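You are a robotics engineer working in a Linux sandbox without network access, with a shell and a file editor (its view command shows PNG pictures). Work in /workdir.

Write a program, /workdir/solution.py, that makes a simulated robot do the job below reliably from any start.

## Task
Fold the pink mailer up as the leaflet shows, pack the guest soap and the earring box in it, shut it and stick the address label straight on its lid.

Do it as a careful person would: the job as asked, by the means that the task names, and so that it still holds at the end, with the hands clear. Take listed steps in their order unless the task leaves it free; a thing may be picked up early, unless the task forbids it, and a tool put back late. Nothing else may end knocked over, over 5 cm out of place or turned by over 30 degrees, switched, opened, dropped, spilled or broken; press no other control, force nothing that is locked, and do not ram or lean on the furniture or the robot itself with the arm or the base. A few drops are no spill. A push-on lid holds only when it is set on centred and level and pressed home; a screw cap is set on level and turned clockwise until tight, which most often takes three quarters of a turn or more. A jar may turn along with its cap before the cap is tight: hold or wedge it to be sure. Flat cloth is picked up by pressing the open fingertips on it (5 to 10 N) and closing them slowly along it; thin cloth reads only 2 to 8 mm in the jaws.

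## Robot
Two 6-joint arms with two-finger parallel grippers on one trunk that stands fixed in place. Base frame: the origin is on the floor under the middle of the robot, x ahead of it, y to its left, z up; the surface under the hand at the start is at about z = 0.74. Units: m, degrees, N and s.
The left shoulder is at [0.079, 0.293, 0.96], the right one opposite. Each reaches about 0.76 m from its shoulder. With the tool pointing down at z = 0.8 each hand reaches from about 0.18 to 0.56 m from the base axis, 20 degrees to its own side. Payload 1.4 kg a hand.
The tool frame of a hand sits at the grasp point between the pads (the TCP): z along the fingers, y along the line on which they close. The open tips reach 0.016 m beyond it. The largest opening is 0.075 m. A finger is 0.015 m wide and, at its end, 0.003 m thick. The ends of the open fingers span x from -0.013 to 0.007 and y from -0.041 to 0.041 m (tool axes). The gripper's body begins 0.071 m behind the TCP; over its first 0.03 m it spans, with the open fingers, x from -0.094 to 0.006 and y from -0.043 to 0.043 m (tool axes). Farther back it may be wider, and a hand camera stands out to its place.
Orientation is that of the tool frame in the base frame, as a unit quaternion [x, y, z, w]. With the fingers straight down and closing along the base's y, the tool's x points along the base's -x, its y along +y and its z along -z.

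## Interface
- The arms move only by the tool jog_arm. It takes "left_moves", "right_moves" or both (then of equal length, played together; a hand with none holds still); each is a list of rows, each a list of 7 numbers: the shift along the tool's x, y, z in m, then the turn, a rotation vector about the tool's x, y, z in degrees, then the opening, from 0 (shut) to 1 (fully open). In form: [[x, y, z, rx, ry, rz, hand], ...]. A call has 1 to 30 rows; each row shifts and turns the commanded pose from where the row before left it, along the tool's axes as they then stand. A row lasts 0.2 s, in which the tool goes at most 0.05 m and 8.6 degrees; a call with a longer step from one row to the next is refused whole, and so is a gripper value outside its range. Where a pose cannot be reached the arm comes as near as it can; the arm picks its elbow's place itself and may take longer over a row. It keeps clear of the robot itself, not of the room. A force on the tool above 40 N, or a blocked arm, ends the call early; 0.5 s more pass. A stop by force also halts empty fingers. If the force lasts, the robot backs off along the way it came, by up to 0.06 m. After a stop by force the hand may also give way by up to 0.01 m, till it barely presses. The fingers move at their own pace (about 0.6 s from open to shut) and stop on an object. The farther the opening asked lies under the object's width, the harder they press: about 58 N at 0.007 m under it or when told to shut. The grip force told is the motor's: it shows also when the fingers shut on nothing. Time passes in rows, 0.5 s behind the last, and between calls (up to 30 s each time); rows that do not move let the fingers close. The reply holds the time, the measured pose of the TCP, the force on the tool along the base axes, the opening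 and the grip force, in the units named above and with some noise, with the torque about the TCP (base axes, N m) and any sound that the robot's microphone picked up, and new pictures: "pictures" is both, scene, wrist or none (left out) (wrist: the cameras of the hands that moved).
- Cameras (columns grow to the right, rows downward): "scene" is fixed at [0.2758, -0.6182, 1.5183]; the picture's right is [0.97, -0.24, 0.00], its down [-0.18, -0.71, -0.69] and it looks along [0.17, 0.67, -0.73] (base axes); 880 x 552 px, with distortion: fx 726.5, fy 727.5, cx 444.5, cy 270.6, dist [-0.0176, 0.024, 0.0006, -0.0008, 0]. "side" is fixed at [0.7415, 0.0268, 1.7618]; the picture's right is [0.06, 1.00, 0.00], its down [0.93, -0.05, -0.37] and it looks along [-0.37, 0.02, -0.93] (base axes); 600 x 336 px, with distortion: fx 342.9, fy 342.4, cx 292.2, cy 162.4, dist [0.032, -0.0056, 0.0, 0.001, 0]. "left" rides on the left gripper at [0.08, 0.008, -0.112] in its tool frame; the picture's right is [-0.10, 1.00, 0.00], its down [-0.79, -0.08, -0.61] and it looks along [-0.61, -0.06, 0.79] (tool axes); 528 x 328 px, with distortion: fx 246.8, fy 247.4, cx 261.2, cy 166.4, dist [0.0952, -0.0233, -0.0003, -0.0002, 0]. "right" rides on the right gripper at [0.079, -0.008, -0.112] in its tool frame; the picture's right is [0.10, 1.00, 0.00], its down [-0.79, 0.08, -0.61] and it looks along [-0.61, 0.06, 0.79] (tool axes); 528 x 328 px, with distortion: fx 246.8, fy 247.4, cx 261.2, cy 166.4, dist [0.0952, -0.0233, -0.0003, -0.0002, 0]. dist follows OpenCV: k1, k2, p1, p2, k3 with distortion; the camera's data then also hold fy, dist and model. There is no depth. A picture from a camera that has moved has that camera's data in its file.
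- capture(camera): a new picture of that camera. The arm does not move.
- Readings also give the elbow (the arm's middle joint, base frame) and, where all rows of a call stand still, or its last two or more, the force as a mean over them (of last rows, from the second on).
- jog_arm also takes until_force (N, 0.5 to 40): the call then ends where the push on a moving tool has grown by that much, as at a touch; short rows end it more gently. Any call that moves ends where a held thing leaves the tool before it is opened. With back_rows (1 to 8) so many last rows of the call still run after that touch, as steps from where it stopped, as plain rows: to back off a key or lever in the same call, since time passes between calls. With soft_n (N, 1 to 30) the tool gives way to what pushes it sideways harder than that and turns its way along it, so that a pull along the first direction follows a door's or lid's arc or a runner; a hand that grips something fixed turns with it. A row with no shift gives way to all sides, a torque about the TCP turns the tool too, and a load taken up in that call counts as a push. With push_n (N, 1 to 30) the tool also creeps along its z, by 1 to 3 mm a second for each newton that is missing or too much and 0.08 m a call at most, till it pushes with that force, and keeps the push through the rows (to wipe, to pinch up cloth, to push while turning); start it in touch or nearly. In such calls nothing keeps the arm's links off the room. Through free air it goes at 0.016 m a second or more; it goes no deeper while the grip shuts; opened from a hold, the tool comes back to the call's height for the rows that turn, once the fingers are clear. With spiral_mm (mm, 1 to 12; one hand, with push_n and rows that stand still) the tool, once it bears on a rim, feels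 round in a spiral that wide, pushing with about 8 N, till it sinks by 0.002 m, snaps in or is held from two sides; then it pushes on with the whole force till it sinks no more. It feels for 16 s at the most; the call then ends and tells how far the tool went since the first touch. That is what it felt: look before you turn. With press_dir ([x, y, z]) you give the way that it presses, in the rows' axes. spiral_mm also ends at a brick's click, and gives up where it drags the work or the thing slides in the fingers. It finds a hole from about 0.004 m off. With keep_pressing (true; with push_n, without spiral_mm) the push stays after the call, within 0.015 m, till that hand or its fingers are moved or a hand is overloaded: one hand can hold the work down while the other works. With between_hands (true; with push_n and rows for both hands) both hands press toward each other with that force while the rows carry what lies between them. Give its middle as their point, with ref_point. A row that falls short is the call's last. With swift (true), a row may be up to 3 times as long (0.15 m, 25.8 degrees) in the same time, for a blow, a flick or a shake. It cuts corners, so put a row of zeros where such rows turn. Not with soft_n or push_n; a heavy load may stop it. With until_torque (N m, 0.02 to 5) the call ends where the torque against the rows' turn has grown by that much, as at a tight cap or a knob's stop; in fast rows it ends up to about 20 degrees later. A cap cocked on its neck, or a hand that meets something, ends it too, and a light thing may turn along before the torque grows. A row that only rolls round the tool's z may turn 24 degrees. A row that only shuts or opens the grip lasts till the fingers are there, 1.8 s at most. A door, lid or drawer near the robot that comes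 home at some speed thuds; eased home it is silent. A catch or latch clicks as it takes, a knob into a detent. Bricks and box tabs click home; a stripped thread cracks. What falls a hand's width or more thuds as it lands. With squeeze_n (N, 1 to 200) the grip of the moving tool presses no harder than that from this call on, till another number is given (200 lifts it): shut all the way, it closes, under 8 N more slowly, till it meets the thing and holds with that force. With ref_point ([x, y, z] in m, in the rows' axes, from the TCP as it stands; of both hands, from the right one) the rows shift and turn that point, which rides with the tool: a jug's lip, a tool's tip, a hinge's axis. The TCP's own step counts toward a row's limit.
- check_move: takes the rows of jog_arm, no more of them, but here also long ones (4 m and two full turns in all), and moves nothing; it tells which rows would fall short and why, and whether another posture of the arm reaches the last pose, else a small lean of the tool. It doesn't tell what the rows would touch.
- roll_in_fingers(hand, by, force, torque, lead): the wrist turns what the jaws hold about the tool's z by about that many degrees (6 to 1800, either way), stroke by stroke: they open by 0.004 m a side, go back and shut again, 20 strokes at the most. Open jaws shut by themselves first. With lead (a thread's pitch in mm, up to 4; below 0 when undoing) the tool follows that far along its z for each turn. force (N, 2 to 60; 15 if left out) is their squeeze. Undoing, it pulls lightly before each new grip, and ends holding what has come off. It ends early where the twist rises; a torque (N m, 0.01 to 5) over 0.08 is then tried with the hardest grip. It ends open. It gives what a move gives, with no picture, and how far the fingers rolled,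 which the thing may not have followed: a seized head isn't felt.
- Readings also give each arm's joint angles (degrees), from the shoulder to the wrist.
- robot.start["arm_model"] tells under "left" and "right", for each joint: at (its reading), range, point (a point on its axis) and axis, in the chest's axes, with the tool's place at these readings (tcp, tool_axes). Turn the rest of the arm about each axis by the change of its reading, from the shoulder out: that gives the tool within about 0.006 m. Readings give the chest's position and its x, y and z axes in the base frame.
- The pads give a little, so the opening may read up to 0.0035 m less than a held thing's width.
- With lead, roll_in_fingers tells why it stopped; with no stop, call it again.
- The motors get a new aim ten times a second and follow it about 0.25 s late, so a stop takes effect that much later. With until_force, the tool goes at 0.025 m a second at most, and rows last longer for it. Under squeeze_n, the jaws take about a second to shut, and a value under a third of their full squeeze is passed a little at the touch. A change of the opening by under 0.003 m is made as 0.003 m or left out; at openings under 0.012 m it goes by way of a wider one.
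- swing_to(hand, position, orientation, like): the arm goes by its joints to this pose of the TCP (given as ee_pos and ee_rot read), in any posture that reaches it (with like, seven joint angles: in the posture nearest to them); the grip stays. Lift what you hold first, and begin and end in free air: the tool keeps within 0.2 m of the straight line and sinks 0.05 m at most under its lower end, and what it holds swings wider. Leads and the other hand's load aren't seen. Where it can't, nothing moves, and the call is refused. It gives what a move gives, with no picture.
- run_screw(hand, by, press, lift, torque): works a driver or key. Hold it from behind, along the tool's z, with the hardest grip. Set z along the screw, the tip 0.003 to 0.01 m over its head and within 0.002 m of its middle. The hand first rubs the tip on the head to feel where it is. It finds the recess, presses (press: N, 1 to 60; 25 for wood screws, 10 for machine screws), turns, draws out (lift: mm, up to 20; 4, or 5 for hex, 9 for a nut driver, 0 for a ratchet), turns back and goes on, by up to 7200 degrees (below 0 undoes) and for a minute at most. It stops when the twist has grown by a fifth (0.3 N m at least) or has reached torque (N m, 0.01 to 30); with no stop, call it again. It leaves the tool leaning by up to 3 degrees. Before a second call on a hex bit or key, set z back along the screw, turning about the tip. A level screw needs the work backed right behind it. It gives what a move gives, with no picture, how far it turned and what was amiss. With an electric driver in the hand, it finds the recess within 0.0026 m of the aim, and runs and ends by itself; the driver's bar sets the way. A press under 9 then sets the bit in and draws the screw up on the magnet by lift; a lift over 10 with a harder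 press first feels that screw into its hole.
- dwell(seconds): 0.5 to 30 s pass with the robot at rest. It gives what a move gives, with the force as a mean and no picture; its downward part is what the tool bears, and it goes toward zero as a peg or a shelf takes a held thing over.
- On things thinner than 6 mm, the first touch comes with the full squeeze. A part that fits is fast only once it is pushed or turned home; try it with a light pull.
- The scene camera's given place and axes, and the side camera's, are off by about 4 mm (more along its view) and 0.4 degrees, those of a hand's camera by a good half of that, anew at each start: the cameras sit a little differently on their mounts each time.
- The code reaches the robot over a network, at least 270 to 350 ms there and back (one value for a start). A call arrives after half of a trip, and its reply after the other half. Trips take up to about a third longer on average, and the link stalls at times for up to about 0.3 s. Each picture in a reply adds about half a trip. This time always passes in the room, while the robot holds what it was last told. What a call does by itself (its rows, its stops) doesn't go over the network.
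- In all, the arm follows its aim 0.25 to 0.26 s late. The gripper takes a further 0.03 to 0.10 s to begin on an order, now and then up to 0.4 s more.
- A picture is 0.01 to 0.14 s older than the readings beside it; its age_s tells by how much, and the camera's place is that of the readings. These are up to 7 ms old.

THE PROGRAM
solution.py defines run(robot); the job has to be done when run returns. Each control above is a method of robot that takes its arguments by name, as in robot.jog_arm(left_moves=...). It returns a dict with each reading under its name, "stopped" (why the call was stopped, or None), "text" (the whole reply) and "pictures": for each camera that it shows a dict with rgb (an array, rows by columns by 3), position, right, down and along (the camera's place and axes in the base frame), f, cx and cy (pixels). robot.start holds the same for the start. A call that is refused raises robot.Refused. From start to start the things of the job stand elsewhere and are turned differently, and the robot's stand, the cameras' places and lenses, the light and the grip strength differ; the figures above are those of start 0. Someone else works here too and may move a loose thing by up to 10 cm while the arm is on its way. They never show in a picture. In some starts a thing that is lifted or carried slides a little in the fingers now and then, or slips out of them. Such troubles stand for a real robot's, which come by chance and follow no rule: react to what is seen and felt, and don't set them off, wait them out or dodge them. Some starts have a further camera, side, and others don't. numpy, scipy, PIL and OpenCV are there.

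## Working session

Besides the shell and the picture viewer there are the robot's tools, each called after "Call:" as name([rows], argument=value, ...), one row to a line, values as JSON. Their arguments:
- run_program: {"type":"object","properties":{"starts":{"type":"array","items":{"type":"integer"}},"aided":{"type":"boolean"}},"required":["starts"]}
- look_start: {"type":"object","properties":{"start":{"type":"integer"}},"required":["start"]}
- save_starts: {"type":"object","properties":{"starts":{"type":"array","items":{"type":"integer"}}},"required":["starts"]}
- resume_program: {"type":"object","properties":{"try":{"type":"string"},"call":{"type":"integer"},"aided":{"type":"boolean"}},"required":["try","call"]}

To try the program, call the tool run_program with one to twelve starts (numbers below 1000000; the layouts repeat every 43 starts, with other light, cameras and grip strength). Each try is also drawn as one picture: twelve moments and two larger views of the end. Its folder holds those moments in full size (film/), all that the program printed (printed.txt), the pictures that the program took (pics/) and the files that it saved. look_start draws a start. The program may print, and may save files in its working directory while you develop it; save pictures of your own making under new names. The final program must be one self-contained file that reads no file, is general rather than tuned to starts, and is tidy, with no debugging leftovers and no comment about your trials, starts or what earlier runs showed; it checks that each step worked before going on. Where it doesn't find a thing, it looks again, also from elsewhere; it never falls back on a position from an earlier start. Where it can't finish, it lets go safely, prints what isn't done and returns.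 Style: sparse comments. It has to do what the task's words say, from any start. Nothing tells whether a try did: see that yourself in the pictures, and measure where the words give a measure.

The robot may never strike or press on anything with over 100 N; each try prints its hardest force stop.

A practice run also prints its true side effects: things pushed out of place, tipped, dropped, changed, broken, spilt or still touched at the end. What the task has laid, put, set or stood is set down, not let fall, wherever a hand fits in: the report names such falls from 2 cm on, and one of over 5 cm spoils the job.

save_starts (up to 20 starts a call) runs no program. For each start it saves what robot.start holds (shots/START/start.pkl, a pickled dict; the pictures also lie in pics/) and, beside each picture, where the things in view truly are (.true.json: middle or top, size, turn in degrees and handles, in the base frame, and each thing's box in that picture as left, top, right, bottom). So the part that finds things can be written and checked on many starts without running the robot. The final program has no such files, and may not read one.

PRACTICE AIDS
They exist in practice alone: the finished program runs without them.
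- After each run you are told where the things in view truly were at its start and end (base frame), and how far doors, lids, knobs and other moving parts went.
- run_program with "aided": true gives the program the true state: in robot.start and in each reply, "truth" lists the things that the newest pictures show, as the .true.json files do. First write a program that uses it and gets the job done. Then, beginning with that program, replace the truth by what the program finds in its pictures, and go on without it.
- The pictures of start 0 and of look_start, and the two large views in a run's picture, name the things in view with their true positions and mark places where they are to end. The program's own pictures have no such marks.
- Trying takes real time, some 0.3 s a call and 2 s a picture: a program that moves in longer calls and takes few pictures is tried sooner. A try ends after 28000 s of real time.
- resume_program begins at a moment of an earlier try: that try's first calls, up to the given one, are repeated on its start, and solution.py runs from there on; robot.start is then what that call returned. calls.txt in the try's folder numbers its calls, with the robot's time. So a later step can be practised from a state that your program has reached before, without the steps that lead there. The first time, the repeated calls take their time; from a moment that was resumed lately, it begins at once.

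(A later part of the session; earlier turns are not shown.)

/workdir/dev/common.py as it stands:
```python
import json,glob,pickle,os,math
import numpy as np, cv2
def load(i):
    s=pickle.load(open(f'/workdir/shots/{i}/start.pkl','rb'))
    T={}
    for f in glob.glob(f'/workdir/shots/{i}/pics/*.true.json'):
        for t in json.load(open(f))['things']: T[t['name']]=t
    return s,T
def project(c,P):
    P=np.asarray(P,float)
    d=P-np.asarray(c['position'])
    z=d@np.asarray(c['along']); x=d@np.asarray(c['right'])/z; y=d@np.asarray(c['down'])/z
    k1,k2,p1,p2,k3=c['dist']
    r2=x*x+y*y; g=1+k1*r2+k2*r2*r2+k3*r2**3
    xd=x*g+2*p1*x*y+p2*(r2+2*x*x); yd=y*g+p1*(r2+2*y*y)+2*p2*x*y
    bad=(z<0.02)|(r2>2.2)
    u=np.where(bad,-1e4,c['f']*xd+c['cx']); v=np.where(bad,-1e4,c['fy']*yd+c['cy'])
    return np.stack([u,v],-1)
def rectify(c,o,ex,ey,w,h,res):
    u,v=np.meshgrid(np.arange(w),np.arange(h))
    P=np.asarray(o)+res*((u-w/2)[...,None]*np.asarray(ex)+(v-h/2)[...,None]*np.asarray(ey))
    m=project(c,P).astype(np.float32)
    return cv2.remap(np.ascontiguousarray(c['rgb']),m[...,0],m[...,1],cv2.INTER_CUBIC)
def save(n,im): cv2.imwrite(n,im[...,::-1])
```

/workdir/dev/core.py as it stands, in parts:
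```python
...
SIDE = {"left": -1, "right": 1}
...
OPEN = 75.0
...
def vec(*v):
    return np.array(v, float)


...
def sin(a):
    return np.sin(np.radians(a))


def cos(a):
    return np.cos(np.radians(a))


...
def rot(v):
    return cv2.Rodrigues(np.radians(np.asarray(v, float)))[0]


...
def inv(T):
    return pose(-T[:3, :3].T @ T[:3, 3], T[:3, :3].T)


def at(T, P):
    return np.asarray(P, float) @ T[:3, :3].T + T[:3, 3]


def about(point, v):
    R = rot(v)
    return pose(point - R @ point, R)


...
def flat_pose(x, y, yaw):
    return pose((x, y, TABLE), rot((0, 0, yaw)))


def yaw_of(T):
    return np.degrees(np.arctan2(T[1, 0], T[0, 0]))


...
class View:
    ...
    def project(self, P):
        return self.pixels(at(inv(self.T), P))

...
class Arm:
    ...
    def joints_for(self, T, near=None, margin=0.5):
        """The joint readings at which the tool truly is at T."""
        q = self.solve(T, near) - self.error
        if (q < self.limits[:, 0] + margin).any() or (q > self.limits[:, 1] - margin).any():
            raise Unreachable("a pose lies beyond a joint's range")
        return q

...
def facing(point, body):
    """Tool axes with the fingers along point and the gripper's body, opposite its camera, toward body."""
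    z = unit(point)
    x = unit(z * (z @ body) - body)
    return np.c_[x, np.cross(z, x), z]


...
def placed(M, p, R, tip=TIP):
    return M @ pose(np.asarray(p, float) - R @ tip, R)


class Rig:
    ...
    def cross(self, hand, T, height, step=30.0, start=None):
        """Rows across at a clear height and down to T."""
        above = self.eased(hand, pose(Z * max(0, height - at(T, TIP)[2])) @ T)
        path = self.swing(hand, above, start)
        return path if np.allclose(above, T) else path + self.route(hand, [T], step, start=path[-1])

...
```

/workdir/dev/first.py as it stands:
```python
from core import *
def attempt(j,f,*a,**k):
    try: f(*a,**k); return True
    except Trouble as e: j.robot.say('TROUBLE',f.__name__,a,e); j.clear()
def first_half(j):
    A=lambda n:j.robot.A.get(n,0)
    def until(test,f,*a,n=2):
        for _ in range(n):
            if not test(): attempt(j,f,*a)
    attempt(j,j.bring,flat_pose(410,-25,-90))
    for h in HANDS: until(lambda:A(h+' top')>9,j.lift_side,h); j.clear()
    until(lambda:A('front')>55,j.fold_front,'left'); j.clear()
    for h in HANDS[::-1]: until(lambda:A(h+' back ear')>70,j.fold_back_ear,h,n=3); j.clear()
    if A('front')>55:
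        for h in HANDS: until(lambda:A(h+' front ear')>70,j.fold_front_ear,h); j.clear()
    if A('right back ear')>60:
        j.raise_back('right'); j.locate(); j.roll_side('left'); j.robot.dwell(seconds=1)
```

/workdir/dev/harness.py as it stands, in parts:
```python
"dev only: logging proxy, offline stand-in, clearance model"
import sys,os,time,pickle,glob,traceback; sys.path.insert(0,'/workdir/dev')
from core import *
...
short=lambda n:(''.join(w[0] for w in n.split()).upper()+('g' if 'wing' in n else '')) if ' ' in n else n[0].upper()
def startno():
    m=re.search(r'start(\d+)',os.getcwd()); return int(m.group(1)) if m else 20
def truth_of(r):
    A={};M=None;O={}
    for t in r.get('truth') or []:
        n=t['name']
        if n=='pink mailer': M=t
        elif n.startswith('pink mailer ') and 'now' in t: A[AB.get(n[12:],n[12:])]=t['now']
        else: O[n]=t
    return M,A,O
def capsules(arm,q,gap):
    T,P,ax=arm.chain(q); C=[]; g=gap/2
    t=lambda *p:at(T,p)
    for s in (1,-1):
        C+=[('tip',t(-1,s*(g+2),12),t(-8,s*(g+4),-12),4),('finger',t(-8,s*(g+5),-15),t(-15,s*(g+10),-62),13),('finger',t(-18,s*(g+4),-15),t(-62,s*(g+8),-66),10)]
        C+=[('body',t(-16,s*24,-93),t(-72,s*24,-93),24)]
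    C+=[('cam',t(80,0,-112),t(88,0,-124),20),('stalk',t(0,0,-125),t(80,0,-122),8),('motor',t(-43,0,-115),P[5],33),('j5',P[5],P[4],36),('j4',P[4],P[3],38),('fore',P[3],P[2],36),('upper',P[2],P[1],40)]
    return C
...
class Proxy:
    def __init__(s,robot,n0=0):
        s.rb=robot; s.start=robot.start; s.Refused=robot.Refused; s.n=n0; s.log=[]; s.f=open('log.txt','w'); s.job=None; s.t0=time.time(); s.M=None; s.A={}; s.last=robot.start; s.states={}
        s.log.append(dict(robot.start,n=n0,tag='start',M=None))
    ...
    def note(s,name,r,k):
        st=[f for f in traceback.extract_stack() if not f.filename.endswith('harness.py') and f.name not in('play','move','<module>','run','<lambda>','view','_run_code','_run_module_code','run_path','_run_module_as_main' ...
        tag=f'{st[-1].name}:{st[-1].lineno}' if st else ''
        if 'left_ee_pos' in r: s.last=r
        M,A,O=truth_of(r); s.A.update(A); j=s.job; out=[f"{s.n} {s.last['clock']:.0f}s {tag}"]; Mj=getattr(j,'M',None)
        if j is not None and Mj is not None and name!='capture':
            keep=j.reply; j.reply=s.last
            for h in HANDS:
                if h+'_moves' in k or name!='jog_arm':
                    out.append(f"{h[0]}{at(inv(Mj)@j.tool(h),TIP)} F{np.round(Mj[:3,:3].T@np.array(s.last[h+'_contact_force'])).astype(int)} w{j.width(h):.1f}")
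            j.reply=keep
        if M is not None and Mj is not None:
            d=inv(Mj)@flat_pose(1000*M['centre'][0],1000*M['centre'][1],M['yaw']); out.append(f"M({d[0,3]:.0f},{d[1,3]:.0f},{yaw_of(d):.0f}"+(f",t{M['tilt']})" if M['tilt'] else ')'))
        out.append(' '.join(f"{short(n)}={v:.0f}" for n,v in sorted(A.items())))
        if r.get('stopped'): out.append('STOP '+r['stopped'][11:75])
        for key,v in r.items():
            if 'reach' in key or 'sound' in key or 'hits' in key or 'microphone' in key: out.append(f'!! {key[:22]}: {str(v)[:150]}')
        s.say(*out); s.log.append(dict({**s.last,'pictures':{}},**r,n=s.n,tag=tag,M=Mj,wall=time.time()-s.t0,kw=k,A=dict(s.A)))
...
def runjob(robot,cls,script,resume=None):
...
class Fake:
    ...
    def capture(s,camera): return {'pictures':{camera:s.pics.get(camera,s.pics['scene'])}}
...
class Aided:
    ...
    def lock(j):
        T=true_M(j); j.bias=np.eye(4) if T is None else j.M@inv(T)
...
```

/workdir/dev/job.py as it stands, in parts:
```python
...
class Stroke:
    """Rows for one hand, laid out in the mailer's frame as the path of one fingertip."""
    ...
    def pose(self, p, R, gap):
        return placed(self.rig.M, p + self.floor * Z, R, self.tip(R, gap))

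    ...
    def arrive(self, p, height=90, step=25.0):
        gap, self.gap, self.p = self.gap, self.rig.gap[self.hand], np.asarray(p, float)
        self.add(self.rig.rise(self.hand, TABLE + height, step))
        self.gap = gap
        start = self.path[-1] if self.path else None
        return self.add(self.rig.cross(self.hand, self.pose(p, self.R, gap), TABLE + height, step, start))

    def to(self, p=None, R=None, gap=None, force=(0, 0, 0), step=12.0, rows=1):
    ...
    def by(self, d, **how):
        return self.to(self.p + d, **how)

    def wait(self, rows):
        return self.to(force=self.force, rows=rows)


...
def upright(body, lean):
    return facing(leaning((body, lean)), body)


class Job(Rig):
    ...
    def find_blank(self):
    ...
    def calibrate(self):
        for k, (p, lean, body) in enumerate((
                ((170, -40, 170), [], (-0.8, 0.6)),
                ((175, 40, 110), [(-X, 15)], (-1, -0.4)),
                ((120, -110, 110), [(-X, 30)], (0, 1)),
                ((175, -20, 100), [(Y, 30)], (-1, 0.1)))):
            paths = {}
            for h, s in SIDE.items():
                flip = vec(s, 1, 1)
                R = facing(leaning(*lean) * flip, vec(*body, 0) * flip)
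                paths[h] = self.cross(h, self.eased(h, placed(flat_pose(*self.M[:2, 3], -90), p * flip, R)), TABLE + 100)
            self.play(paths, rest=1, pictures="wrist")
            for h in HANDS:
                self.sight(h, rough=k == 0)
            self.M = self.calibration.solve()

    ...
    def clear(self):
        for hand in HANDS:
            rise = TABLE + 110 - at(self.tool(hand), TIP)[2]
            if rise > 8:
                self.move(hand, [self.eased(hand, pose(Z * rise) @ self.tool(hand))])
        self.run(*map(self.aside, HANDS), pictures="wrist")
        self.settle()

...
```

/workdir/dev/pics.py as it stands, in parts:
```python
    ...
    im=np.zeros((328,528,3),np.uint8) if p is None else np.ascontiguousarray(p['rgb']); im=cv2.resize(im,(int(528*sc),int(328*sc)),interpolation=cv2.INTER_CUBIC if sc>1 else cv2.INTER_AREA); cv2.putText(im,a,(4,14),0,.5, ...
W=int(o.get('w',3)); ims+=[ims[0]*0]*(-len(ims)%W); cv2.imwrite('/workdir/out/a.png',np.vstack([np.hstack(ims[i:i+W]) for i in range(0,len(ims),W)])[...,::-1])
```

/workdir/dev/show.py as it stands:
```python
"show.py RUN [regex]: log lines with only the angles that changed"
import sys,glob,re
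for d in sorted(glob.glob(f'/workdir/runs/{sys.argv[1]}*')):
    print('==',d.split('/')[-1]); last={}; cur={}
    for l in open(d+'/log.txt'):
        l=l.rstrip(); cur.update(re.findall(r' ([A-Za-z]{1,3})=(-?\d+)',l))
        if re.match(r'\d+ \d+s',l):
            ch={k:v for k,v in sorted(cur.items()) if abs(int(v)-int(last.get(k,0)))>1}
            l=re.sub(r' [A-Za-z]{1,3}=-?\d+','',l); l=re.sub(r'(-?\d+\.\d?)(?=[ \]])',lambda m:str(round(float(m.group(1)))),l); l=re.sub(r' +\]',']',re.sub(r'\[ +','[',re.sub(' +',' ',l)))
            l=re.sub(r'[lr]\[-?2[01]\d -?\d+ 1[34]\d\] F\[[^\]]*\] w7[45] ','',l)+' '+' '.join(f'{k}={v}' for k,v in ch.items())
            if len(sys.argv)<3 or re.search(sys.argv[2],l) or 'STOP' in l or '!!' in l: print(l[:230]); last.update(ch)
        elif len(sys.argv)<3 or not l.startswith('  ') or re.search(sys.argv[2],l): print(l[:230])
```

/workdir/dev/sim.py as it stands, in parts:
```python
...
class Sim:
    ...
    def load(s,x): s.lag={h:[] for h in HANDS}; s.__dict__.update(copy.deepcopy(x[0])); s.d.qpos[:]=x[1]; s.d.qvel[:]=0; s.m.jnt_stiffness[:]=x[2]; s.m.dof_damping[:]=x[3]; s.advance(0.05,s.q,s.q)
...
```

Call:
resume_program(try="025_start18", call=103, aided=true)

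```text
start 18: the program ran to its end; ended at 330 s after 16 calls; force stops 0; side effects: order mailer right back ear is still touched; picture: runs/027_start18/film.png
truly, at the start (base frame, m): pink mailer middle [0.361, -0.016, 0.741], turned -96.0 degrees; guest soap middle [0.591, 0.206, 0.749], turned 6.0 degrees; pink mailer inside top [0.365, -0.017, 0.743], turned -96.0 degrees; earring box middle [0.331, 0.255, 0.749], turned -107.0 degrees; address label middle [0.414, -0.447, 0.815], turned -123.0 degrees; pink mailer right outer wall middle [0.348, -0.14, 0.741], turned to -0.0 degrees (shut 90.0, open 0.0); pink mailer left front ear middle [0.293, 0.104, 0.741], turned to -0.0 degrees (shut 90.0, open 0.0); pink mailer right front ear middle [0.269, -0.12, 0.741], turned to -0.0 degrees (shut 90.0, open 0.0); pink mailer right wall top middle [0.344, -0.173, 0.741], turned to -0.0 degrees (shut 90.0, open 0.0); pink mailer left outer wall middle [0.374, 0.107, 0.741], turned to -0.0 degrees (shut 90.0, open 0.0); pink mailer right inner wall middle [0.341, -0.206, 0.741], turned to -0.0 degrees (shut 90.0, open 0.0); pink mailer left wall top middle [0.378, 0.141, 0.741], turned to -0.0 degrees (shut 90.0, open 0.0); pink mailer front wall middle [0.28, -0.008, 0.741], turned to 0.0 degrees (shut 90.0, open 0.0); pink mailer left inner wall middle [0.381, 0.174, 0.741], turned to -0.0 degrees (shut 90.0, open 0.0); pink mailer right back ear middle [0.429, -0.137, 0.741], turned to 0.0 degrees (shut 90.0, open 0.0); pink mailer left back ear middle [0.453, 0.087, 0.741], turned to 0.0 degrees (shut 90.0, open 0.0)
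truly, at the end (base frame, m): pink mailer middle [0.398, -0.031, 0.743], turned -91.0 degrees; guest soap middle [0.591, 0.206, 0.749], turned 6.0 degrees; pink mailer inside top [0.402, -0.031, 0.744], turned -91.0 degrees; earring box middle [0.331, 0.255, 0.749], turned -107.0 degrees; address label middle [0.414, -0.447, 0.815], turned -123.0 degrees; pink mailer left outer wall middle [0.401, 0.062, 0.774], turned to 89.6 degrees (shut 90.0, open 0.0); pink mailer left inner wall middle [0.4, 0.055, 0.776], turned to 99.5 degrees (shut 90.0, open 0.0); pink mailer left front ear middle [0.371, 0.059, 0.773], turned to 89.5 degrees (shut 90.0, open 0.0); pink mailer right back ear middle [0.425, -0.121, 0.77], turned to 92.2 degrees (shut 90.0, open 0.0); pink mailer left back ear middle [0.429, 0.058, 0.772], turned to 89.5 degrees (shut 90.0, open 0.0); pink mailer left wall top middle [0.401, 0.058, 0.805], turned to 79.7 degrees (shut 90.0, open 0.0); pink mailer right front ear middle [0.366, -0.118, 0.771], turned to 95.8 degrees (shut 90.0, open 0.0); pink mailer right outer wall middle [0.395, -0.155, 0.742], turned to 2.3 degrees (shut 90.0, open 0.0); pink mailer right lid wing middle [0.446, -0.138, 0.852], turned to 0.1 degrees (shut 90.0, open 0.0); pink mailer right wall top middle [0.394, -0.189, 0.744], turned to 9.3 degrees (shut 90.0, open 0.0); pink mailer back wall middle [0.45, -0.033, 0.773], turned to 90.4 degrees (shut 90.0, open 0.0)
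truly, parts that move: pink mailer right outer wall turns from 90 (shut) to 0 (open) degrees: -0 at the start, -0 to 2.3 on the way, 2.3 at the end; pink mailer left front ear turns from 90 (shut) to 0 (open) degrees: -0 at the start, -0 to 93.9 on the way, 89.5 at the end; pink mailer right front ear turns from 90 (shut) to 0 (open) degrees: -0 at the start, -0 to 95.9 on the way, 95.8 at the end; pink mailer right wall top turns from 90 (shut) to 0 (open) degrees: -0 at the start, -0 to 9.3 on the way, 9.3 at the end; pink mailer left outer wall turns from 90 (shut) to 0 (open) degrees: -0 at the start, -0 to 90.5 on the way, 89.6 at the end; pink mailer right inner wall turns from 90 (shut) to 0 (open) degrees: -0 at the start, -0 to 13 on the way, 13 at the end; pink mailer left wall top turns from 90 (shut) to 0 (open) degrees: -0 at the start, -0 to 90.4 on the way, 79.7 at the end; pink mailer front wall turns from 90 (shut) to 0 (open) degrees: 0 at the start, 0 to 88.1 on the way, 88.1 at the end
```

```bash
cd /workdir; python3 dev/show.py 027; python3 - <<'E'
import pickle
L=pickle.load(open('/workdir/runs/027_start18/log.pkl','rb'))
for e in L:
    A=e.get('A',{})
    print(e['n'],[round(A.get('left '+n,0),1) for n in('wall','top','inner')],e.get('left_width'),e.get('left_grasp_force'),[k for k in e if 'sound' in k or 'hear' in k or 'micro' in k])
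E
```

```text
== 027_start18
104 294s roll_side:336 l[-238 2 8] F[0 -1 3] w0 M(-12,-0,2) B=89 F=83 LI=6 LT=15 RBE=90 RFE=96 RI=13 RT=9
105 300s roll_side:340 l[-78 4 56] F[-3 -3 4] w66 M(-11,-1,3) LBE=92 LFE=94 LI=18 LT=62 LW=90
106 305s roll_side:343 l[-75 7 20] F[-1 -2 2] w35 M(-10,-1,3) LFE=90 LI=62 LT=90 RBE=92
107 308s roll_side:344 l[-88 7 19] F[4 2 1] w8 M(-9,-1,3) LBE=90 LI=111 LT=69
108 310s seat:13 l[-88 7 19] F[3 3 1] w9 M(-9,-1,3) 
  grip 23.1
109 311s seat:13 l[-88 7 19] F[4 2 1] w9 M(-9,-1,3) 
  grip 12.2
110 313s seat:16 l[-88 6 18] F[1 1 8] w9 M(-9,-1,3) 
111 315s seat:16 l[-89 4 15] F[2 1 13] w9 M(-9,-1,3) LI=102 LT=78
112 317s seat:16 l[-90 1 10] F[2 5 13] w9 M(-9,-1,3) LI=100 LT=80
113 318s seat:18 l[-87 6 15] F[1 2 0] w9 M(-9,-1,3) 
114 320s seat:20 l[-101 4 14] F[11 7 0] w10 M(-23,-3,3) LI=102 LT=78 RBE=89
115 322s seat:20 l[-107 4 14] F[11 1 6] w14 M(-30,-4,3) F=88 LI=104 LT=75 RBE=87
116 324s seat:20 l[-95 5 19] F[-4 -4 1] w8 M(-19,-1,3,t2) LI=102 LT=79 RBE=90 RW=2
117 326s seat:20 l[-88 6 21] F[-11 -3 8] w9 M(-11,2,3,t2) LI=100 LT=81 RBE=93
118 328s script:25 l[-93 5 18] F[5 3 -3] w16 M(-11,1,4,t1) 
119 330s script:26 l[-97 2 18] F[1 0 -2] w34 M(-11,1,4,t1) 
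wall 278
103 [0, 0, 0] 0.0748 0.1 []
104 [0, 15.1, 6.2] 0.0 41.0 []
105 [90.5, 61.7, 17.9] 0.0659 0.1 []
106 [88.7, 90.4, 62.3] 0.0352 0.1 []
107 [90.0, 68.7, 111.4] 0.0084 52.8 []
108 [90.0, 68.7, 111.3] 0.0088 23.1 []
109 [90.0, 68.7, 111.3] 0.009 12.2 []
110 [90.0, 68.9, 111.1] 0.009 12.1 []
111 [89.7, 78.2, 102.1] 0.0092 13.0 []
112 [89.7, 80.2, 100.2] 0.0093 10.4 ['heard']
113 [89.7, 80.4, 100.1] 0.0086 52.6 []
114 [89.6, 78.4, 102.0] 0.0095 52.7 []
115 [89.6, 74.7, 104.4] 0.0139 52.5 []
116 [90.0, 78.7, 101.7] 0.0085 52.7 []
117 [90.4, 80.8, 99.6] 0.0092 52.8 []
118 [89.7, 80.3, 100.0] 0.0164 0.3 []
119 [89.6, 79.7, 99.5] 0.0344 0.0 []
```

```bash
cd /workdir; python3 - <<'E'
import pickle
L=pickle.load(open('/workdir/runs/027_start18/log.pkl','rb'))
for e in L:
    if e['n']==112: print(e['heard']); print([l for l in e['text'].split('\n') if 'heard' in l])
E
sed -i "s/if 'reach' in key or 'sound' in key/if 'reach' in key or 'heard' in key or 'sound' in key/" dev/harness.py
grep -l heard runs/*/log.txt; python3 - <<'E'
import pickle,glob
for f in sorted(glob.glob('/workdir/runs/02[3-6]*/log.pkl')):
    for e in pickle.load(open(f,'rb')):
        if 'heard' in e: print(f[14:26],e['n'],e['heard'])
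E
```

```text
click
['heard: click']
```

```bash
cd /workdir; cat > /tmp/r.py <<'E'
import sys; sys.path.insert(0,'/workdir/dev')
from harness import *
from job import *
f=Fake(18); j=Job(f); j.M=flat_pose(410,-25,-90)
print(j.arms['left'].limits.T)
for h,s in SIDE.items():
  for lid in (0,35):
    for lean in (45,60,70,80):
        T=about(vec(0,51.5,62),X*lid)
        R=T[:3,:3]@upright(-s*X,lean); p=at(T,(s*60,51.5,92))
        try: print(h,lid,lean,j.arms[h].joints_for(placed(j.M,p,R)))
        except Unreachable as e: print(h,lid,lean,e)
E
python3 /tmp/r.py; python3 - <<'E'
import sys; sys.path.insert(0,'/workdir/dev')
import common,numpy as np,cv2,json,glob
from core import *
ims=[]
for n in (0,3,5,18,20,22,27,33,38,42,1,4):
    st,T=common.load(n); v=View(st['pictures']['scene']); c=np.array(T['address label']['centre'])*1000; u=v.project(c).astype(int)
    im=np.pad(v.rgb,((100,100),(100,100),(0,0)))[u[1]:u[1]+200,u[0]:u[0]+200]; im=cv2.resize(im,(400,400),interpolation=cv2.INTER_CUBIC); cv2.putText(im,f"{n} {c.astype(int)} {T['address label']['yaw']}",(4,14),0,.5,(255,255,0),1); ims.append(im)
print(T['address label'],list(T))
cv2.imwrite('out/a.png',np.vstack([np.hstack(ims[i:i+4]) for i in range(0,12,4)])[...,::-1])
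E
```

```text
[[-148.  -88.    2.  -88.    2. -118.]
 [ 173.  118.  175.   88.  178.  118.]]
left 0 45 [ 22.5  37.5  92.   29.6  49.2 -59.6]
left 0 60 [ 17.8  37.3 101.4  13.4  34.4 -57.3]
left 0 70 [ 15.1  39.1 107.1  -1.8  24.9 -51.7]
left 0 80 [ 13.   43.3 113.3 -28.5  16.4 -36.8]
left 35 45 [ 29.6  23.3 132.5 -26.2  65.6 -63.6]
left 35 60 [ 22.5  28.9 134.5 -39.   46.4 -64.3]
left 35 70 [ 18.4  35.1 133.6 -48.6  34.  -62.4]
left 35 80 [ 15.2  43.3 130.9 -62.4  22.5 -55.7]
right 0 45 [ 16.2  35.3  95.   34.1  47.2 -67.7]
right 0 60 [ 11.1  36.5 101.4  23.7  31.8 -68.6]
right 0 70 [  8.3  38.8 105.   14.6  21.6 -67. ]
right 0 80 [  6.1  41.9 109.7  -2.7  11.7 -58.4]
right 35 45 [ 21.7  19.7 137.2 -24.7  59.5 -69.4]
right 35 60 [ 14.2  26.2 137.3 -33.6  39.7 -71.7]
right 35 70 [ 10.2  32.4 135.3 -39.8  27.1 -71.5]
right 35 80 [  7.2  40.1 132.2 -49.6  15.3 -67.2]
{'name': 'address label', 'centre': [0.543, -0.255, 0.815], 'size': [0.09, 0.066, 0.0], 'yaw': -104.0, 'tilt': 0, 'foot_top_z': [0.815, 0.816], 'box': [-19, 242, -2, 260]} ['pink mailer', 'guest soap', 'pink mailer inside', 'earring box', 'address label', 'pink mailer left front ear', 'pink mailer right front ear', 'pink mailer front wall', 'pink mailer left outer wall', 'pink mailer left wall top', 'pink mailer left inner wall', 'pink mailer right inner wall', 'pink mailer right wall top', 'pink mailer right outer wall', 'pink mailer left back ear', 'pink mailer right back ear']
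```

View /workdir/out/a.png

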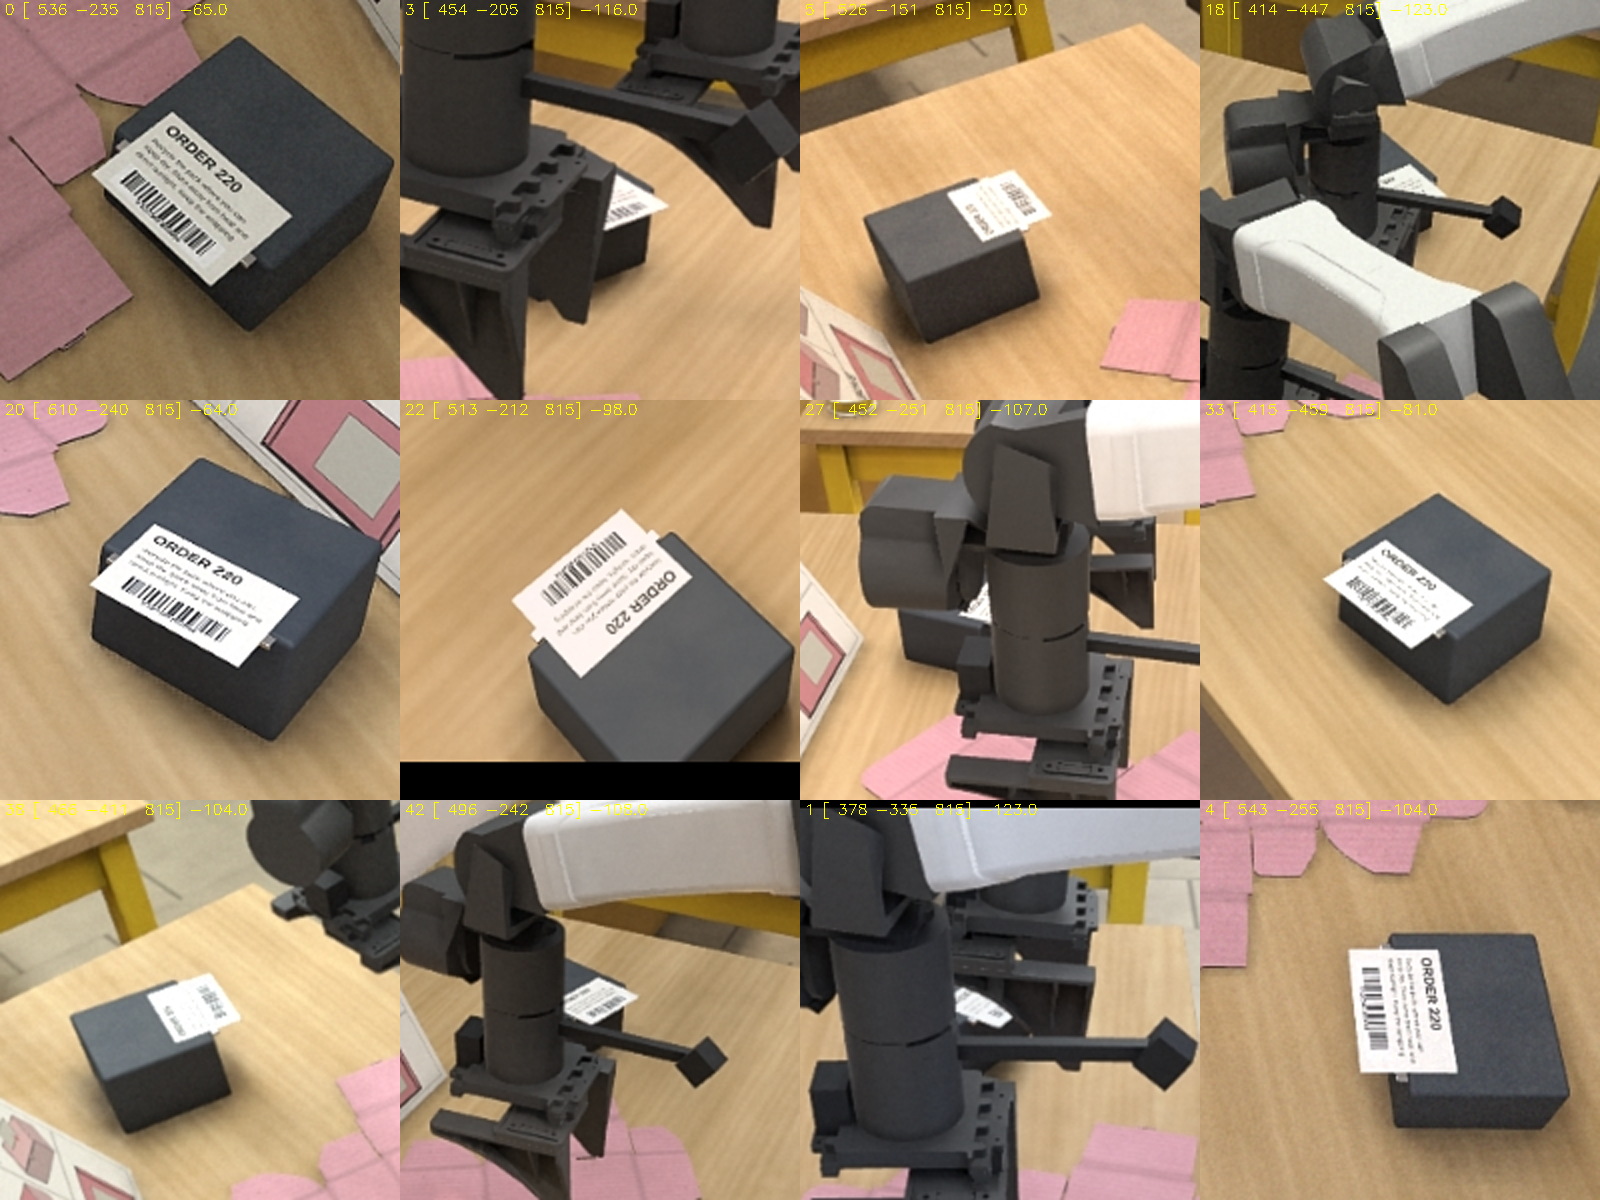

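```bash
cd /workdir; cat > /tmp/r.py <<'E'
import sys; sys.path.insert(0,'/workdir/dev')
from harness import *
from job import *
f=Fake(18); j=Job(f); j.M=flat_pose(410,-25,-90); arm=j.arms['right']
def grip(turn,pitch,side):
    z=rot(Z*turn)@(Y*cos(pitch)-Z*sin(pitch)); return facing(z,side*np.cross(z,Z))
def ok(T):
    try: q=arm.joints_for(T,margin=4)
    except Unreachable: return False
    C=capsules(arm,q,30)
    return q[2]>45 and all((np.hypot(p[0]-80,max(abs(p[1])-150,0))-r>30 and (p[0]>80 or abs(p[1])>150)) and p[2]-r>750 for n,a,b,r in C[:-2] for p in (a,b))
TS=(-60,-40,-20,0,20,40,60)
def row(M,p): 
    return ' | '.join(' '.join(str(next((P for P in (0,10,20,30,40,50) if ok(placed(M,p,grip(t,P,side)))),'--')).rjust(2) for t in TS) for side in (1,-1))
print('box',row(j.M,(20,-25,70)))
print('box2',row(flat_pose(470,-25,-90),(20,-25,70)))
for n in range(43):
    st,T=common.load(n); L=T.get('address label')
    if L is None: print(n,'hidden'); continue
    c=np.array(L['centre'])*1000
    print(str(n).rjust(2),c[:2],int(L['yaw']),row(flat_pose(c[0],c[1],L['yaw']),(0,-23,75)))
E
python3 /tmp/r.py
```

```text
box -- -- -- -- 30 30 20 | 50 20 10 10 20 30 30
box2 -- -- -- 20 20 20 10 | -- 20 10 10 20 20 20
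 0 [ 536. -235.] -65 10 20 20 20 10  0 30 | 10 20 20 20 20 -- --
 1 [ 378. -335.] -123 -- -- -- -- 50 40 20 | 30 10 10 20 40 50 --
 2 [ 377. -407.] -60 50 30 20 10 10 30 50 | 40 50 -- -- -- -- --
 3 [ 454. -205.] -116 -- -- -- -- 30 30 20 | 50 20 10 10 20 30 30
 4 [ 543. -255.] -104 -- -- -- 20 20 20 10 | 40  0 10 20 20 20 --
 5 [ 526. -151.] -92 -- -- 10 20 20 20 10 | 50 10 10 20 20 20 --
 6 [ 409. -360.] -68 40 40 30 20 10 10 30 | 20 30 40 -- -- -- --
 7 [ 463. -277.] -122 -- -- -- -- 30 30 20 | 50 20 10 10 20 30 30
 8 [ 271. -424.] -118 10 -- -- -- 50 10 10 | 10 10 50 -- -- -- 10
 9 [ 555. -334.] -77 10 20 20 20 10  0 40 | 10 10 20 20 20 -- --
10 [ 471. -454.] -63 30 20 10 10 10 40 -- | 20 30 20 -- -- -- --
11 [ 579. -393.] -94 -- 10 20 20 10  0 10 |  0 10 10 20 20 10 --
12 [ 367. -392.] -88 -- 50 50 30 10 10 20 | 10 30 50 50 -- -- 10
13 [ 523. -252.] -118 -- -- -- 20 20 20 20 | -- 20 10 10 20 20 20
14 [ 365. -405.] -56 50 30 10 10 20 30 50 | 40 50 -- -- 10 -- --
15 [ 310. -460.] -62 50 20 10 10 20 40 50 | 50 50 -- -- 10 -- 40
16 [ 356. -455.] -99 -- 50 40 30 10 10 20 | 10 30 40 50 -- -- 10
17 [ 422. -277.] -107 -- -- -- 40 30 30 10 | 20 10 10 20 30 40 --
18 [ 414. -447.] -123 -- -- -- 30 30 20 10 | 10 10 20 30 30 30 --
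19 [ 528. -346.] -56 20 20 20 10 10 40 -- | 20 20 20 -- -- -- --
20 [ 610. -240.] -64 10 20 10 10  0  0 -- |  0 10 10 10 10  0 --
21 [ 596. -430.] -76 10 20 10 10  0 -- -- | 10 10 20 10 10 -- --
22 [ 513. -212.] -98 -- -- -- 20 20 20 10 | 30 10 10 20 20 20 --
23 [ 511. -209.] -68 -- 20 30 20 10 10 10 | 10 10 20 30 20 -- --
24 [ 423. -399.] -107 -- -- 30 30 30 10 10 | 10 10 20 30 30 -- --
25 [ 536. -273.] -125 -- -- -- -- 20 20 20 | -- 40  0 10 20 20 20
26 [ 416. -362.] -65 40 30 30 10 10 20 40 | 20 30 40 -- -- -- --
27 [ 452. -251.] -107 -- -- -- 30 30 30 20 | 30 10 10 20 30 30 20
28 [ 372. -416.] -95 -- 50 50 30 10 10 20 | 10 20 40 50 -- -- 10
29 [ 429. -306.] -84 -- -- 40 30 20 10 10 | 10 20 30 30 30 -- --
30 [ 305. -491.] -66 40 20 10 10 20 40 50 | 50 50 -- -- -- -- --
31 [ 417. -363.] -122 -- -- -- 40 40 30 10 | 20 10 10 20 30 40 --
32 [ 568. -314.] -115 -- -- 10 20 20 20 10 | -- 10 10 10 20 20 20
33 [ 415. -459.] -81 30 30 30 10 10 20 40 | 20 30 30 20 -- -- --
34 [ 377. -353.] -105 -- -- 50 50 40 20 10 | 10 10 20 50 50 -- --
35 [ 523. -294.] -83 -- 20 30 20 20 10 10 | 10 10 20 30 20 10 --
36 [ 464. -361.] -124 -- -- -- 30 30 30 20 | 30 10 10 20 30 30 20
37 [ 575. -396.] -116 -- -- 10 20 20 10  0 | --  0 10 10 20 20 10
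38 [ 466. -411.] -104 -- -- 30 30 20 10 10 | 10 10 20 30 30 -- --
39 [ 414. -450.] -90 -- 30 30 20 10 10 30 | 10 30 30 30 -- -- --
40 [ 473. -288.] -75 -- 30 30 20 10 10 20 | 10 20 30 30 20 -- --
41 [ 441. -350.] -90 -- -- 30 30 20 10 10 | 10 20 30 30 30 -- --
42 [ 496. -242.] -108 -- -- 10 20 30 20 10 | 40 10 10 20 20 30 20
```

```bash
cd /workdir; python3 - <<'E'
import re
s=open('dev/harness.py').read()
s=s.replace("""        out.append(' '.join(f"{short(n)}={v:.0f}" for n,v in sorted(A.items())))""","""        s.O.update(O)
        for n,t in O.items():
            if n in('guest soap','earring box','address label') and Mj is not None:
                d=inv(Mj)@getattr(j,'bias',np.eye(4))@pose(1000*np.array(t['centre']),rot(Z*t['yaw'])); w=f"{n.split()[-1]}({d[0,3]:.0f},{d[1,3]:.0f},{d[2,3]:.0f},{yaw_of(d):.0f},t{t['tilt']})"
                key=(t['centre'],t['yaw'],t['tilt'])
                if s.seen.setdefault(n,key)!=key: out.append(w); s.seen[n]=key
        out.append(' '.join(f"{short(n)}={v:.0f}" for n,v in sorted(A.items())))""")
s=s.replace("s.M=None; s.A={};","s.M=None; s.A={}; s.O=truth_of(robot.start)[2]; s.seen={};")
open('dev/harness.py','w').write(s)
E
cat > solution.py <<'E'
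import sys; sys.path.insert(0,'/workdir/dev')
from harness import *
from job import *
from first import *
RES=None
class J(Aided,Job): pass
def grip(turn,pitch,side):
    z=rot(Z*turn)@(Y*cos(pitch)-Z*sin(pitch)); return facing(z,side*np.cross(z,Z))
def script(j):
    turn,pitch,side,sq={20:(0,15,1,200),4:(0,22,1,15),38:(10,30,1,200),33:(30,20,1,200)}[startno()]
    j.find_blank(); j.calibrate(); j.lock(); M=j.M
    t=j.robot.O.get('address label') or common.load(startno())[1]['address label']
    j.M=L=j.bias@flat_pose(1000*t['centre'][0],1000*t['centre'][1],t['yaw'])
    R=grip(turn,pitch,side); p=vec(30*sin(turn),-19,75); z=R[:,2]
    j.run(Stroke(j,'right',upright(Y,10),gap=OPEN).arrive((0,-30,150),150),pictures='both')
    st=Stroke(j,'right',R,gap=26).arrive(p-40*z*(1,1,0),150); j.run(st,pictures='both')
    j.run(st.to(p,step=8),pictures='both')
    j.run(st.to(gap=0).wait(3),pictures='both',squeeze_n=sq)
    for d in ((0,-3,8),(0,-6,12),(0,-10,20),(0,0,30)): j.run(st.by(vec(*d),step=5).wait(1),pictures='both')
    j.M=M; R=grip(turn,max(pitch,25),side); p=vec(20+30*sin(turn),-19+20,0)
    st=Stroke(j,'right',R).arrive(p+Z*60,130); j.run(st,pictures='both')
    for h in (35,22,10): j.run(st.to(p+Z*h,step=6).wait(1),pictures='both')
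    pin=j.pin('left',(10,42),8,lean=30); j.run(pin,pictures='both')
    j.run(st.to(gap=10).by(Z*4).wait(1),pictures='both')
    for d in (12,25): j.run(st.by(-d*R[:,2]*(1,1,0),step=6).wait(1),pictures='both')
    j.run(st.by(Z*80,step=25),pictures='both')
    j.run(pin.to().by(Z*60,step=20),pictures='both')
    j.run(j.pin('left',(20,-5),8,lean=30),pictures='both')
    j.clear(); j.robot.capture(camera='scene')
def run(robot): runjob(robot,J,script,RES)
E
for n in 20 4 38 33; do mkdir -p /tmp/d_start$n; python3 - <<E
import sys,os; sys.path.insert(0,'/workdir/dev'); sys.path.insert(0,'/workdir'); os.chdir('/tmp/d_start$n')
import solution, harness
f=harness.Fake($n); solution.run(f); print('calls',f.n,'sim time',round(f.r['clock']))
E
done
```

```text
calls 4 sim time 13
calls 12 sim time 34
calls 12 sim time 34
call 13 clearance (51, 'body', 'cam', 15)
call 17 clearance (27, 'finger', 'tip', 12)
call 18 clearance (23, 'finger', 'tip', 1)
call 19 clearance (28, 'finger', 'tip', 0)
call 20 clearance (38, 'finger', 'tip', 0)
call 21 clearance (17, 'body', 'tip', 3)
call 22 clearance (22, 'body', 'tip', 0)
call 23 clearance (1, 'finger', 'tip', 7)
call 24 clearance (10, 'finger', 'tip', 0)
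call 25 clearance (30, 'finger', 'tip', 0)
call 26 clearance (53, 'finger', 'tip', 0)
calls 26 sim time 68Traceback (most recent call last):
  File "/workdir/dev/harness.py", line 89, in runjob
    try: script(j)
         ~~~~~~^^^
  File "/workdir/solution.py", line 15, in script
    j.run(Stroke(j,'right',upright(Y,10),gap=OPEN).arrive((0,-30,150),150),pictures='both')
          ~~~~~~~~~~~~~~~~~~~~~~~~~~~~~~~~~~~~~~~~~~~~~~~^^^^^^^^^^^^^^^^^
  File "/workdir/dev/job.py", line 36, in arrive
    return self.add(self.rig.cross(self.hand, self.pose(p, self.R, gap), TABLE + height, step, start))
                    ~~~~~~~~~~~~~~^^^^^^^^^^^^^^^^^^^^^^^^^^^^^^^^^^^^^^^^^^^^^^^^^^^^^^^^^^^^^^^^^^^
  File "/workdir/dev/core.py", line 592, in cross
    return path if np.allclose(above, T) else path + self.route(hand, [T], step, start=path[-1])
                                                     ~~~~~~~~~~^^^^^^^^^^^^^^^^^^^^^^^^^^^^^^^^^
  File "/workdir/dev/core.py", line 561, in route
    return self.line(hand, [self.command(hand, T) for T in poses], step, turn, start)
                            ~~~~~~~~~~~~^^^^^^^^^
  File "/workdir/dev/core.py", line 484, in command
    q = arm.joints_for(T, self.joints(hand))
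  File "/workdir/dev/core.py", line 320, in joints_for
    q = self.solve(T, near) - self.error
        ~~~~~~~~~~^^^^^^^^^
  File "/workdir/dev/core.py", line 316, in solve
    raise Unreachable("a pose is out of reach")
core.Unreachable: a pose is out of reach
Traceback (most recent call last):
  File "/workdir/dev/harness.py", line 89, in runjob
    try: script(j)
         ~~~~~~^^^
  File "/workdir/solution.py", line 21, in script
    st=Stroke(j,'right',R).arrive(p+Z*60,130); j.run(st,pictures='both')
  File "/workdir/dev/job.py", line 36, in arrive
    return self.add(self.rig.cross(self.hand, self.pose(p, self.R, gap), TABLE + height, step, start))
                    ~~~~~~~~~~~~~~^^^^^^^^^^^^^^^^^^^^^^^^^^^^^^^^^^^^^^^^^^^^^^^^^^^^^^^^^^^^^^^^^^^
  File "/workdir/dev/core.py", line 590, in cross
    above = self.eased(hand, pose(Z * max(0, height - at(T, TIP)[2])) @ T)
  File "/workdir/dev/core.py", line 501, in eased
    raise Unreachable("a place is out of reach")
core.Unreachable: a place is out of reach
Traceback (most recent call last):
  File "/workdir/dev/harness.py", line 89, in runjob
    try: script(j)
         ~~~~~~^^^
  File "/workdir/solution.py", line 21, in script
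    st=Stroke(j,'right',R).arrive(p+Z*60,130); j.run(st,pictures='both')
  File "/workdir/dev/job.py", line 36, in arrive
    return self.add(self.rig.cross(self.hand, self.pose(p, self.R, gap), TABLE + height, step, start))
                    ~~~~~~~~~~~~~~^^^^^^^^^^^^^^^^^^^^^^^^^^^^^^^^^^^^^^^^^^^^^^^^^^^^^^^^^^^^^^^^^^^
  File "/workdir/dev/core.py", line 590, in cross
    above = self.eased(hand, pose(Z * max(0, height - at(T, TIP)[2])) @ T)
  File "/workdir/dev/core.py", line 501, in eased
    raise Unreachable("a place is out of reach")
core.Unreachable: a place is out of reach
```

```bash
cd /workdir; python3 - <<'E'
s=open('solution.py').read()
s=s.replace("upright(Y,10),gap=OPEN).arrive((0,-30,150),150)","upright(Y,25),gap=OPEN).arrive((0,-30,130),130)")
s=s.replace("j.M=M; R=grip(turn,max(pitch,25),side); p=vec(20+30*sin(turn),-19+20,0)","R=grip(turn,max(pitch,25),side); p=vec(30*sin(turn),-19,0); j.M=flat_pose(M[0,3],M[1,3],-45-turn)")
s=s.replace("j.pin('left',(10,42),8,lean=30)","j.pin('left',(-22,20),8,lean=30,tilt=0,heading=-30)").replace("j.pin('left',(20,-5),8,lean=30)","j.pin('left',(0,-22),8,lean=30,tilt=0,heading=-30)")
open('solution.py','w').write(s)
E
cat > dev/dry.py <<'E'
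import sys,os; sys.path.insert(0,'/workdir/dev'); sys.path.insert(0,'/workdir')
import solution, harness
for n in sys.argv[1:]:
    os.makedirs(f'/tmp/d_start{n}',exist_ok=True); os.chdir(f'/tmp/d_start{n}')
    f=harness.Fake(int(n),getattr(solution,'RES',None)); solution.run(f); print(n,'calls',f.n,'sim time',round(f.r['clock']))
E
python3 dev/dry.py 20 4 38 33 2>&1 | grep -v '^  '
```

```text
call 17 clearance (29, 'finger', 'tip', 8)
call 18 clearance (28, 'finger', 'tip', 1)
call 19 clearance (30, 'finger', 'tip', 0)
call 20 clearance (37, 'finger', 'tip', 0)
call 21 clearance (16, 'body', 'tip', 3)
call 22 clearance (12, 'body', 'tip', 0)
call 23 clearance (-18, 'body', 'finger', 7)
call 24 clearance (-8, 'finger', 'tip', 0)
call 25 clearance (18, 'finger', 'tip', 0)
20 calls 26 sim time 65
call 17 clearance (29, 'finger', 'tip', 8)
call 18 clearance (28, 'finger', 'tip', 1)
call 19 clearance (30, 'finger', 'tip', 0)
call 20 clearance (36, 'finger', 'tip', 0)
call 21 clearance (16, 'body', 'tip', 3)
call 22 clearance (12, 'body', 'tip', 0)
call 23 clearance (-18, 'body', 'finger', 7)
call 24 clearance (-8, 'finger', 'tip', 0)
call 25 clearance (18, 'finger', 'tip', 0)
call 26 clearance (59, 'finger', 'tip', 0)
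4 calls 26 sim time 65
call 17 clearance (32, 'finger', 'tip', 8)
call 18 clearance (32, 'finger', 'tip', 1)
call 19 clearance (35, 'finger', 'tip', 0)
call 20 clearance (41, 'finger', 'tip', 0)
call 21 clearance (26, 'body', 'tip', 3)
call 22 clearance (21, 'body', 'tip', 0)
call 23 clearance (-13, 'finger', 'tip', 7)
call 24 clearance (0, 'finger', 'tip', 0)
call 25 clearance (24, 'finger', 'tip', 0)
38 calls 26 sim time 65
call 17 clearance (39, 'finger', 'tip', 9)
call 18 clearance (37, 'finger', 'tip', 1)
call 19 clearance (41, 'finger', 'tip', 0)
call 20 clearance (50, 'finger', 'tip', 0)
call 21 clearance (40, 'body', 'tip', 3)
call 22 clearance (40, 'body', 'tip', 0)
call 23 clearance (7, 'body', 'tip', 9)
call 24 clearance (19, 'finger', 'tip', 0)
call 25 clearance (36, 'finger', 'tip', 0)
33 calls 26 sim time 65
```

```bash
cd /workdir; python3 - <<'E'
s=open('solution.py').read()
s=s.replace("(-22,20),8","(-28,24),8").replace("for d in (12,25):","for d in (12,25,30):").replace("j.run(st.by(Z*80,step=25),pictures='both')","j.run(st.by(Z*60+X*70,step=25),pictures='both')")
open('solution.py','w').write(s)
E
python3 dev/dry.py 20 33 2>&1 | grep -v '^  '
```

```text
call 17 clearance (35, 'finger', 'tip', 8)
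call 18 clearance (35, 'finger', 'tip', 1)
call 19 clearance (37, 'finger', 'tip', 0)
call 20 clearance (43, 'finger', 'tip', 0)
call 21 clearance (58, 'finger', 'tip', 0)
call 24 clearance (55, 'finger', 'tip', 7)
20 calls 27 sim time 68
call 17 clearance (46, 'finger', 'tip', 9)
call 18 clearance (44, 'finger', 'tip', 1)
call 19 clearance (48, 'finger', 'tip', 0)
call 20 clearance (57, 'finger', 'tip', 0)
33 calls 27 sim time 68
```

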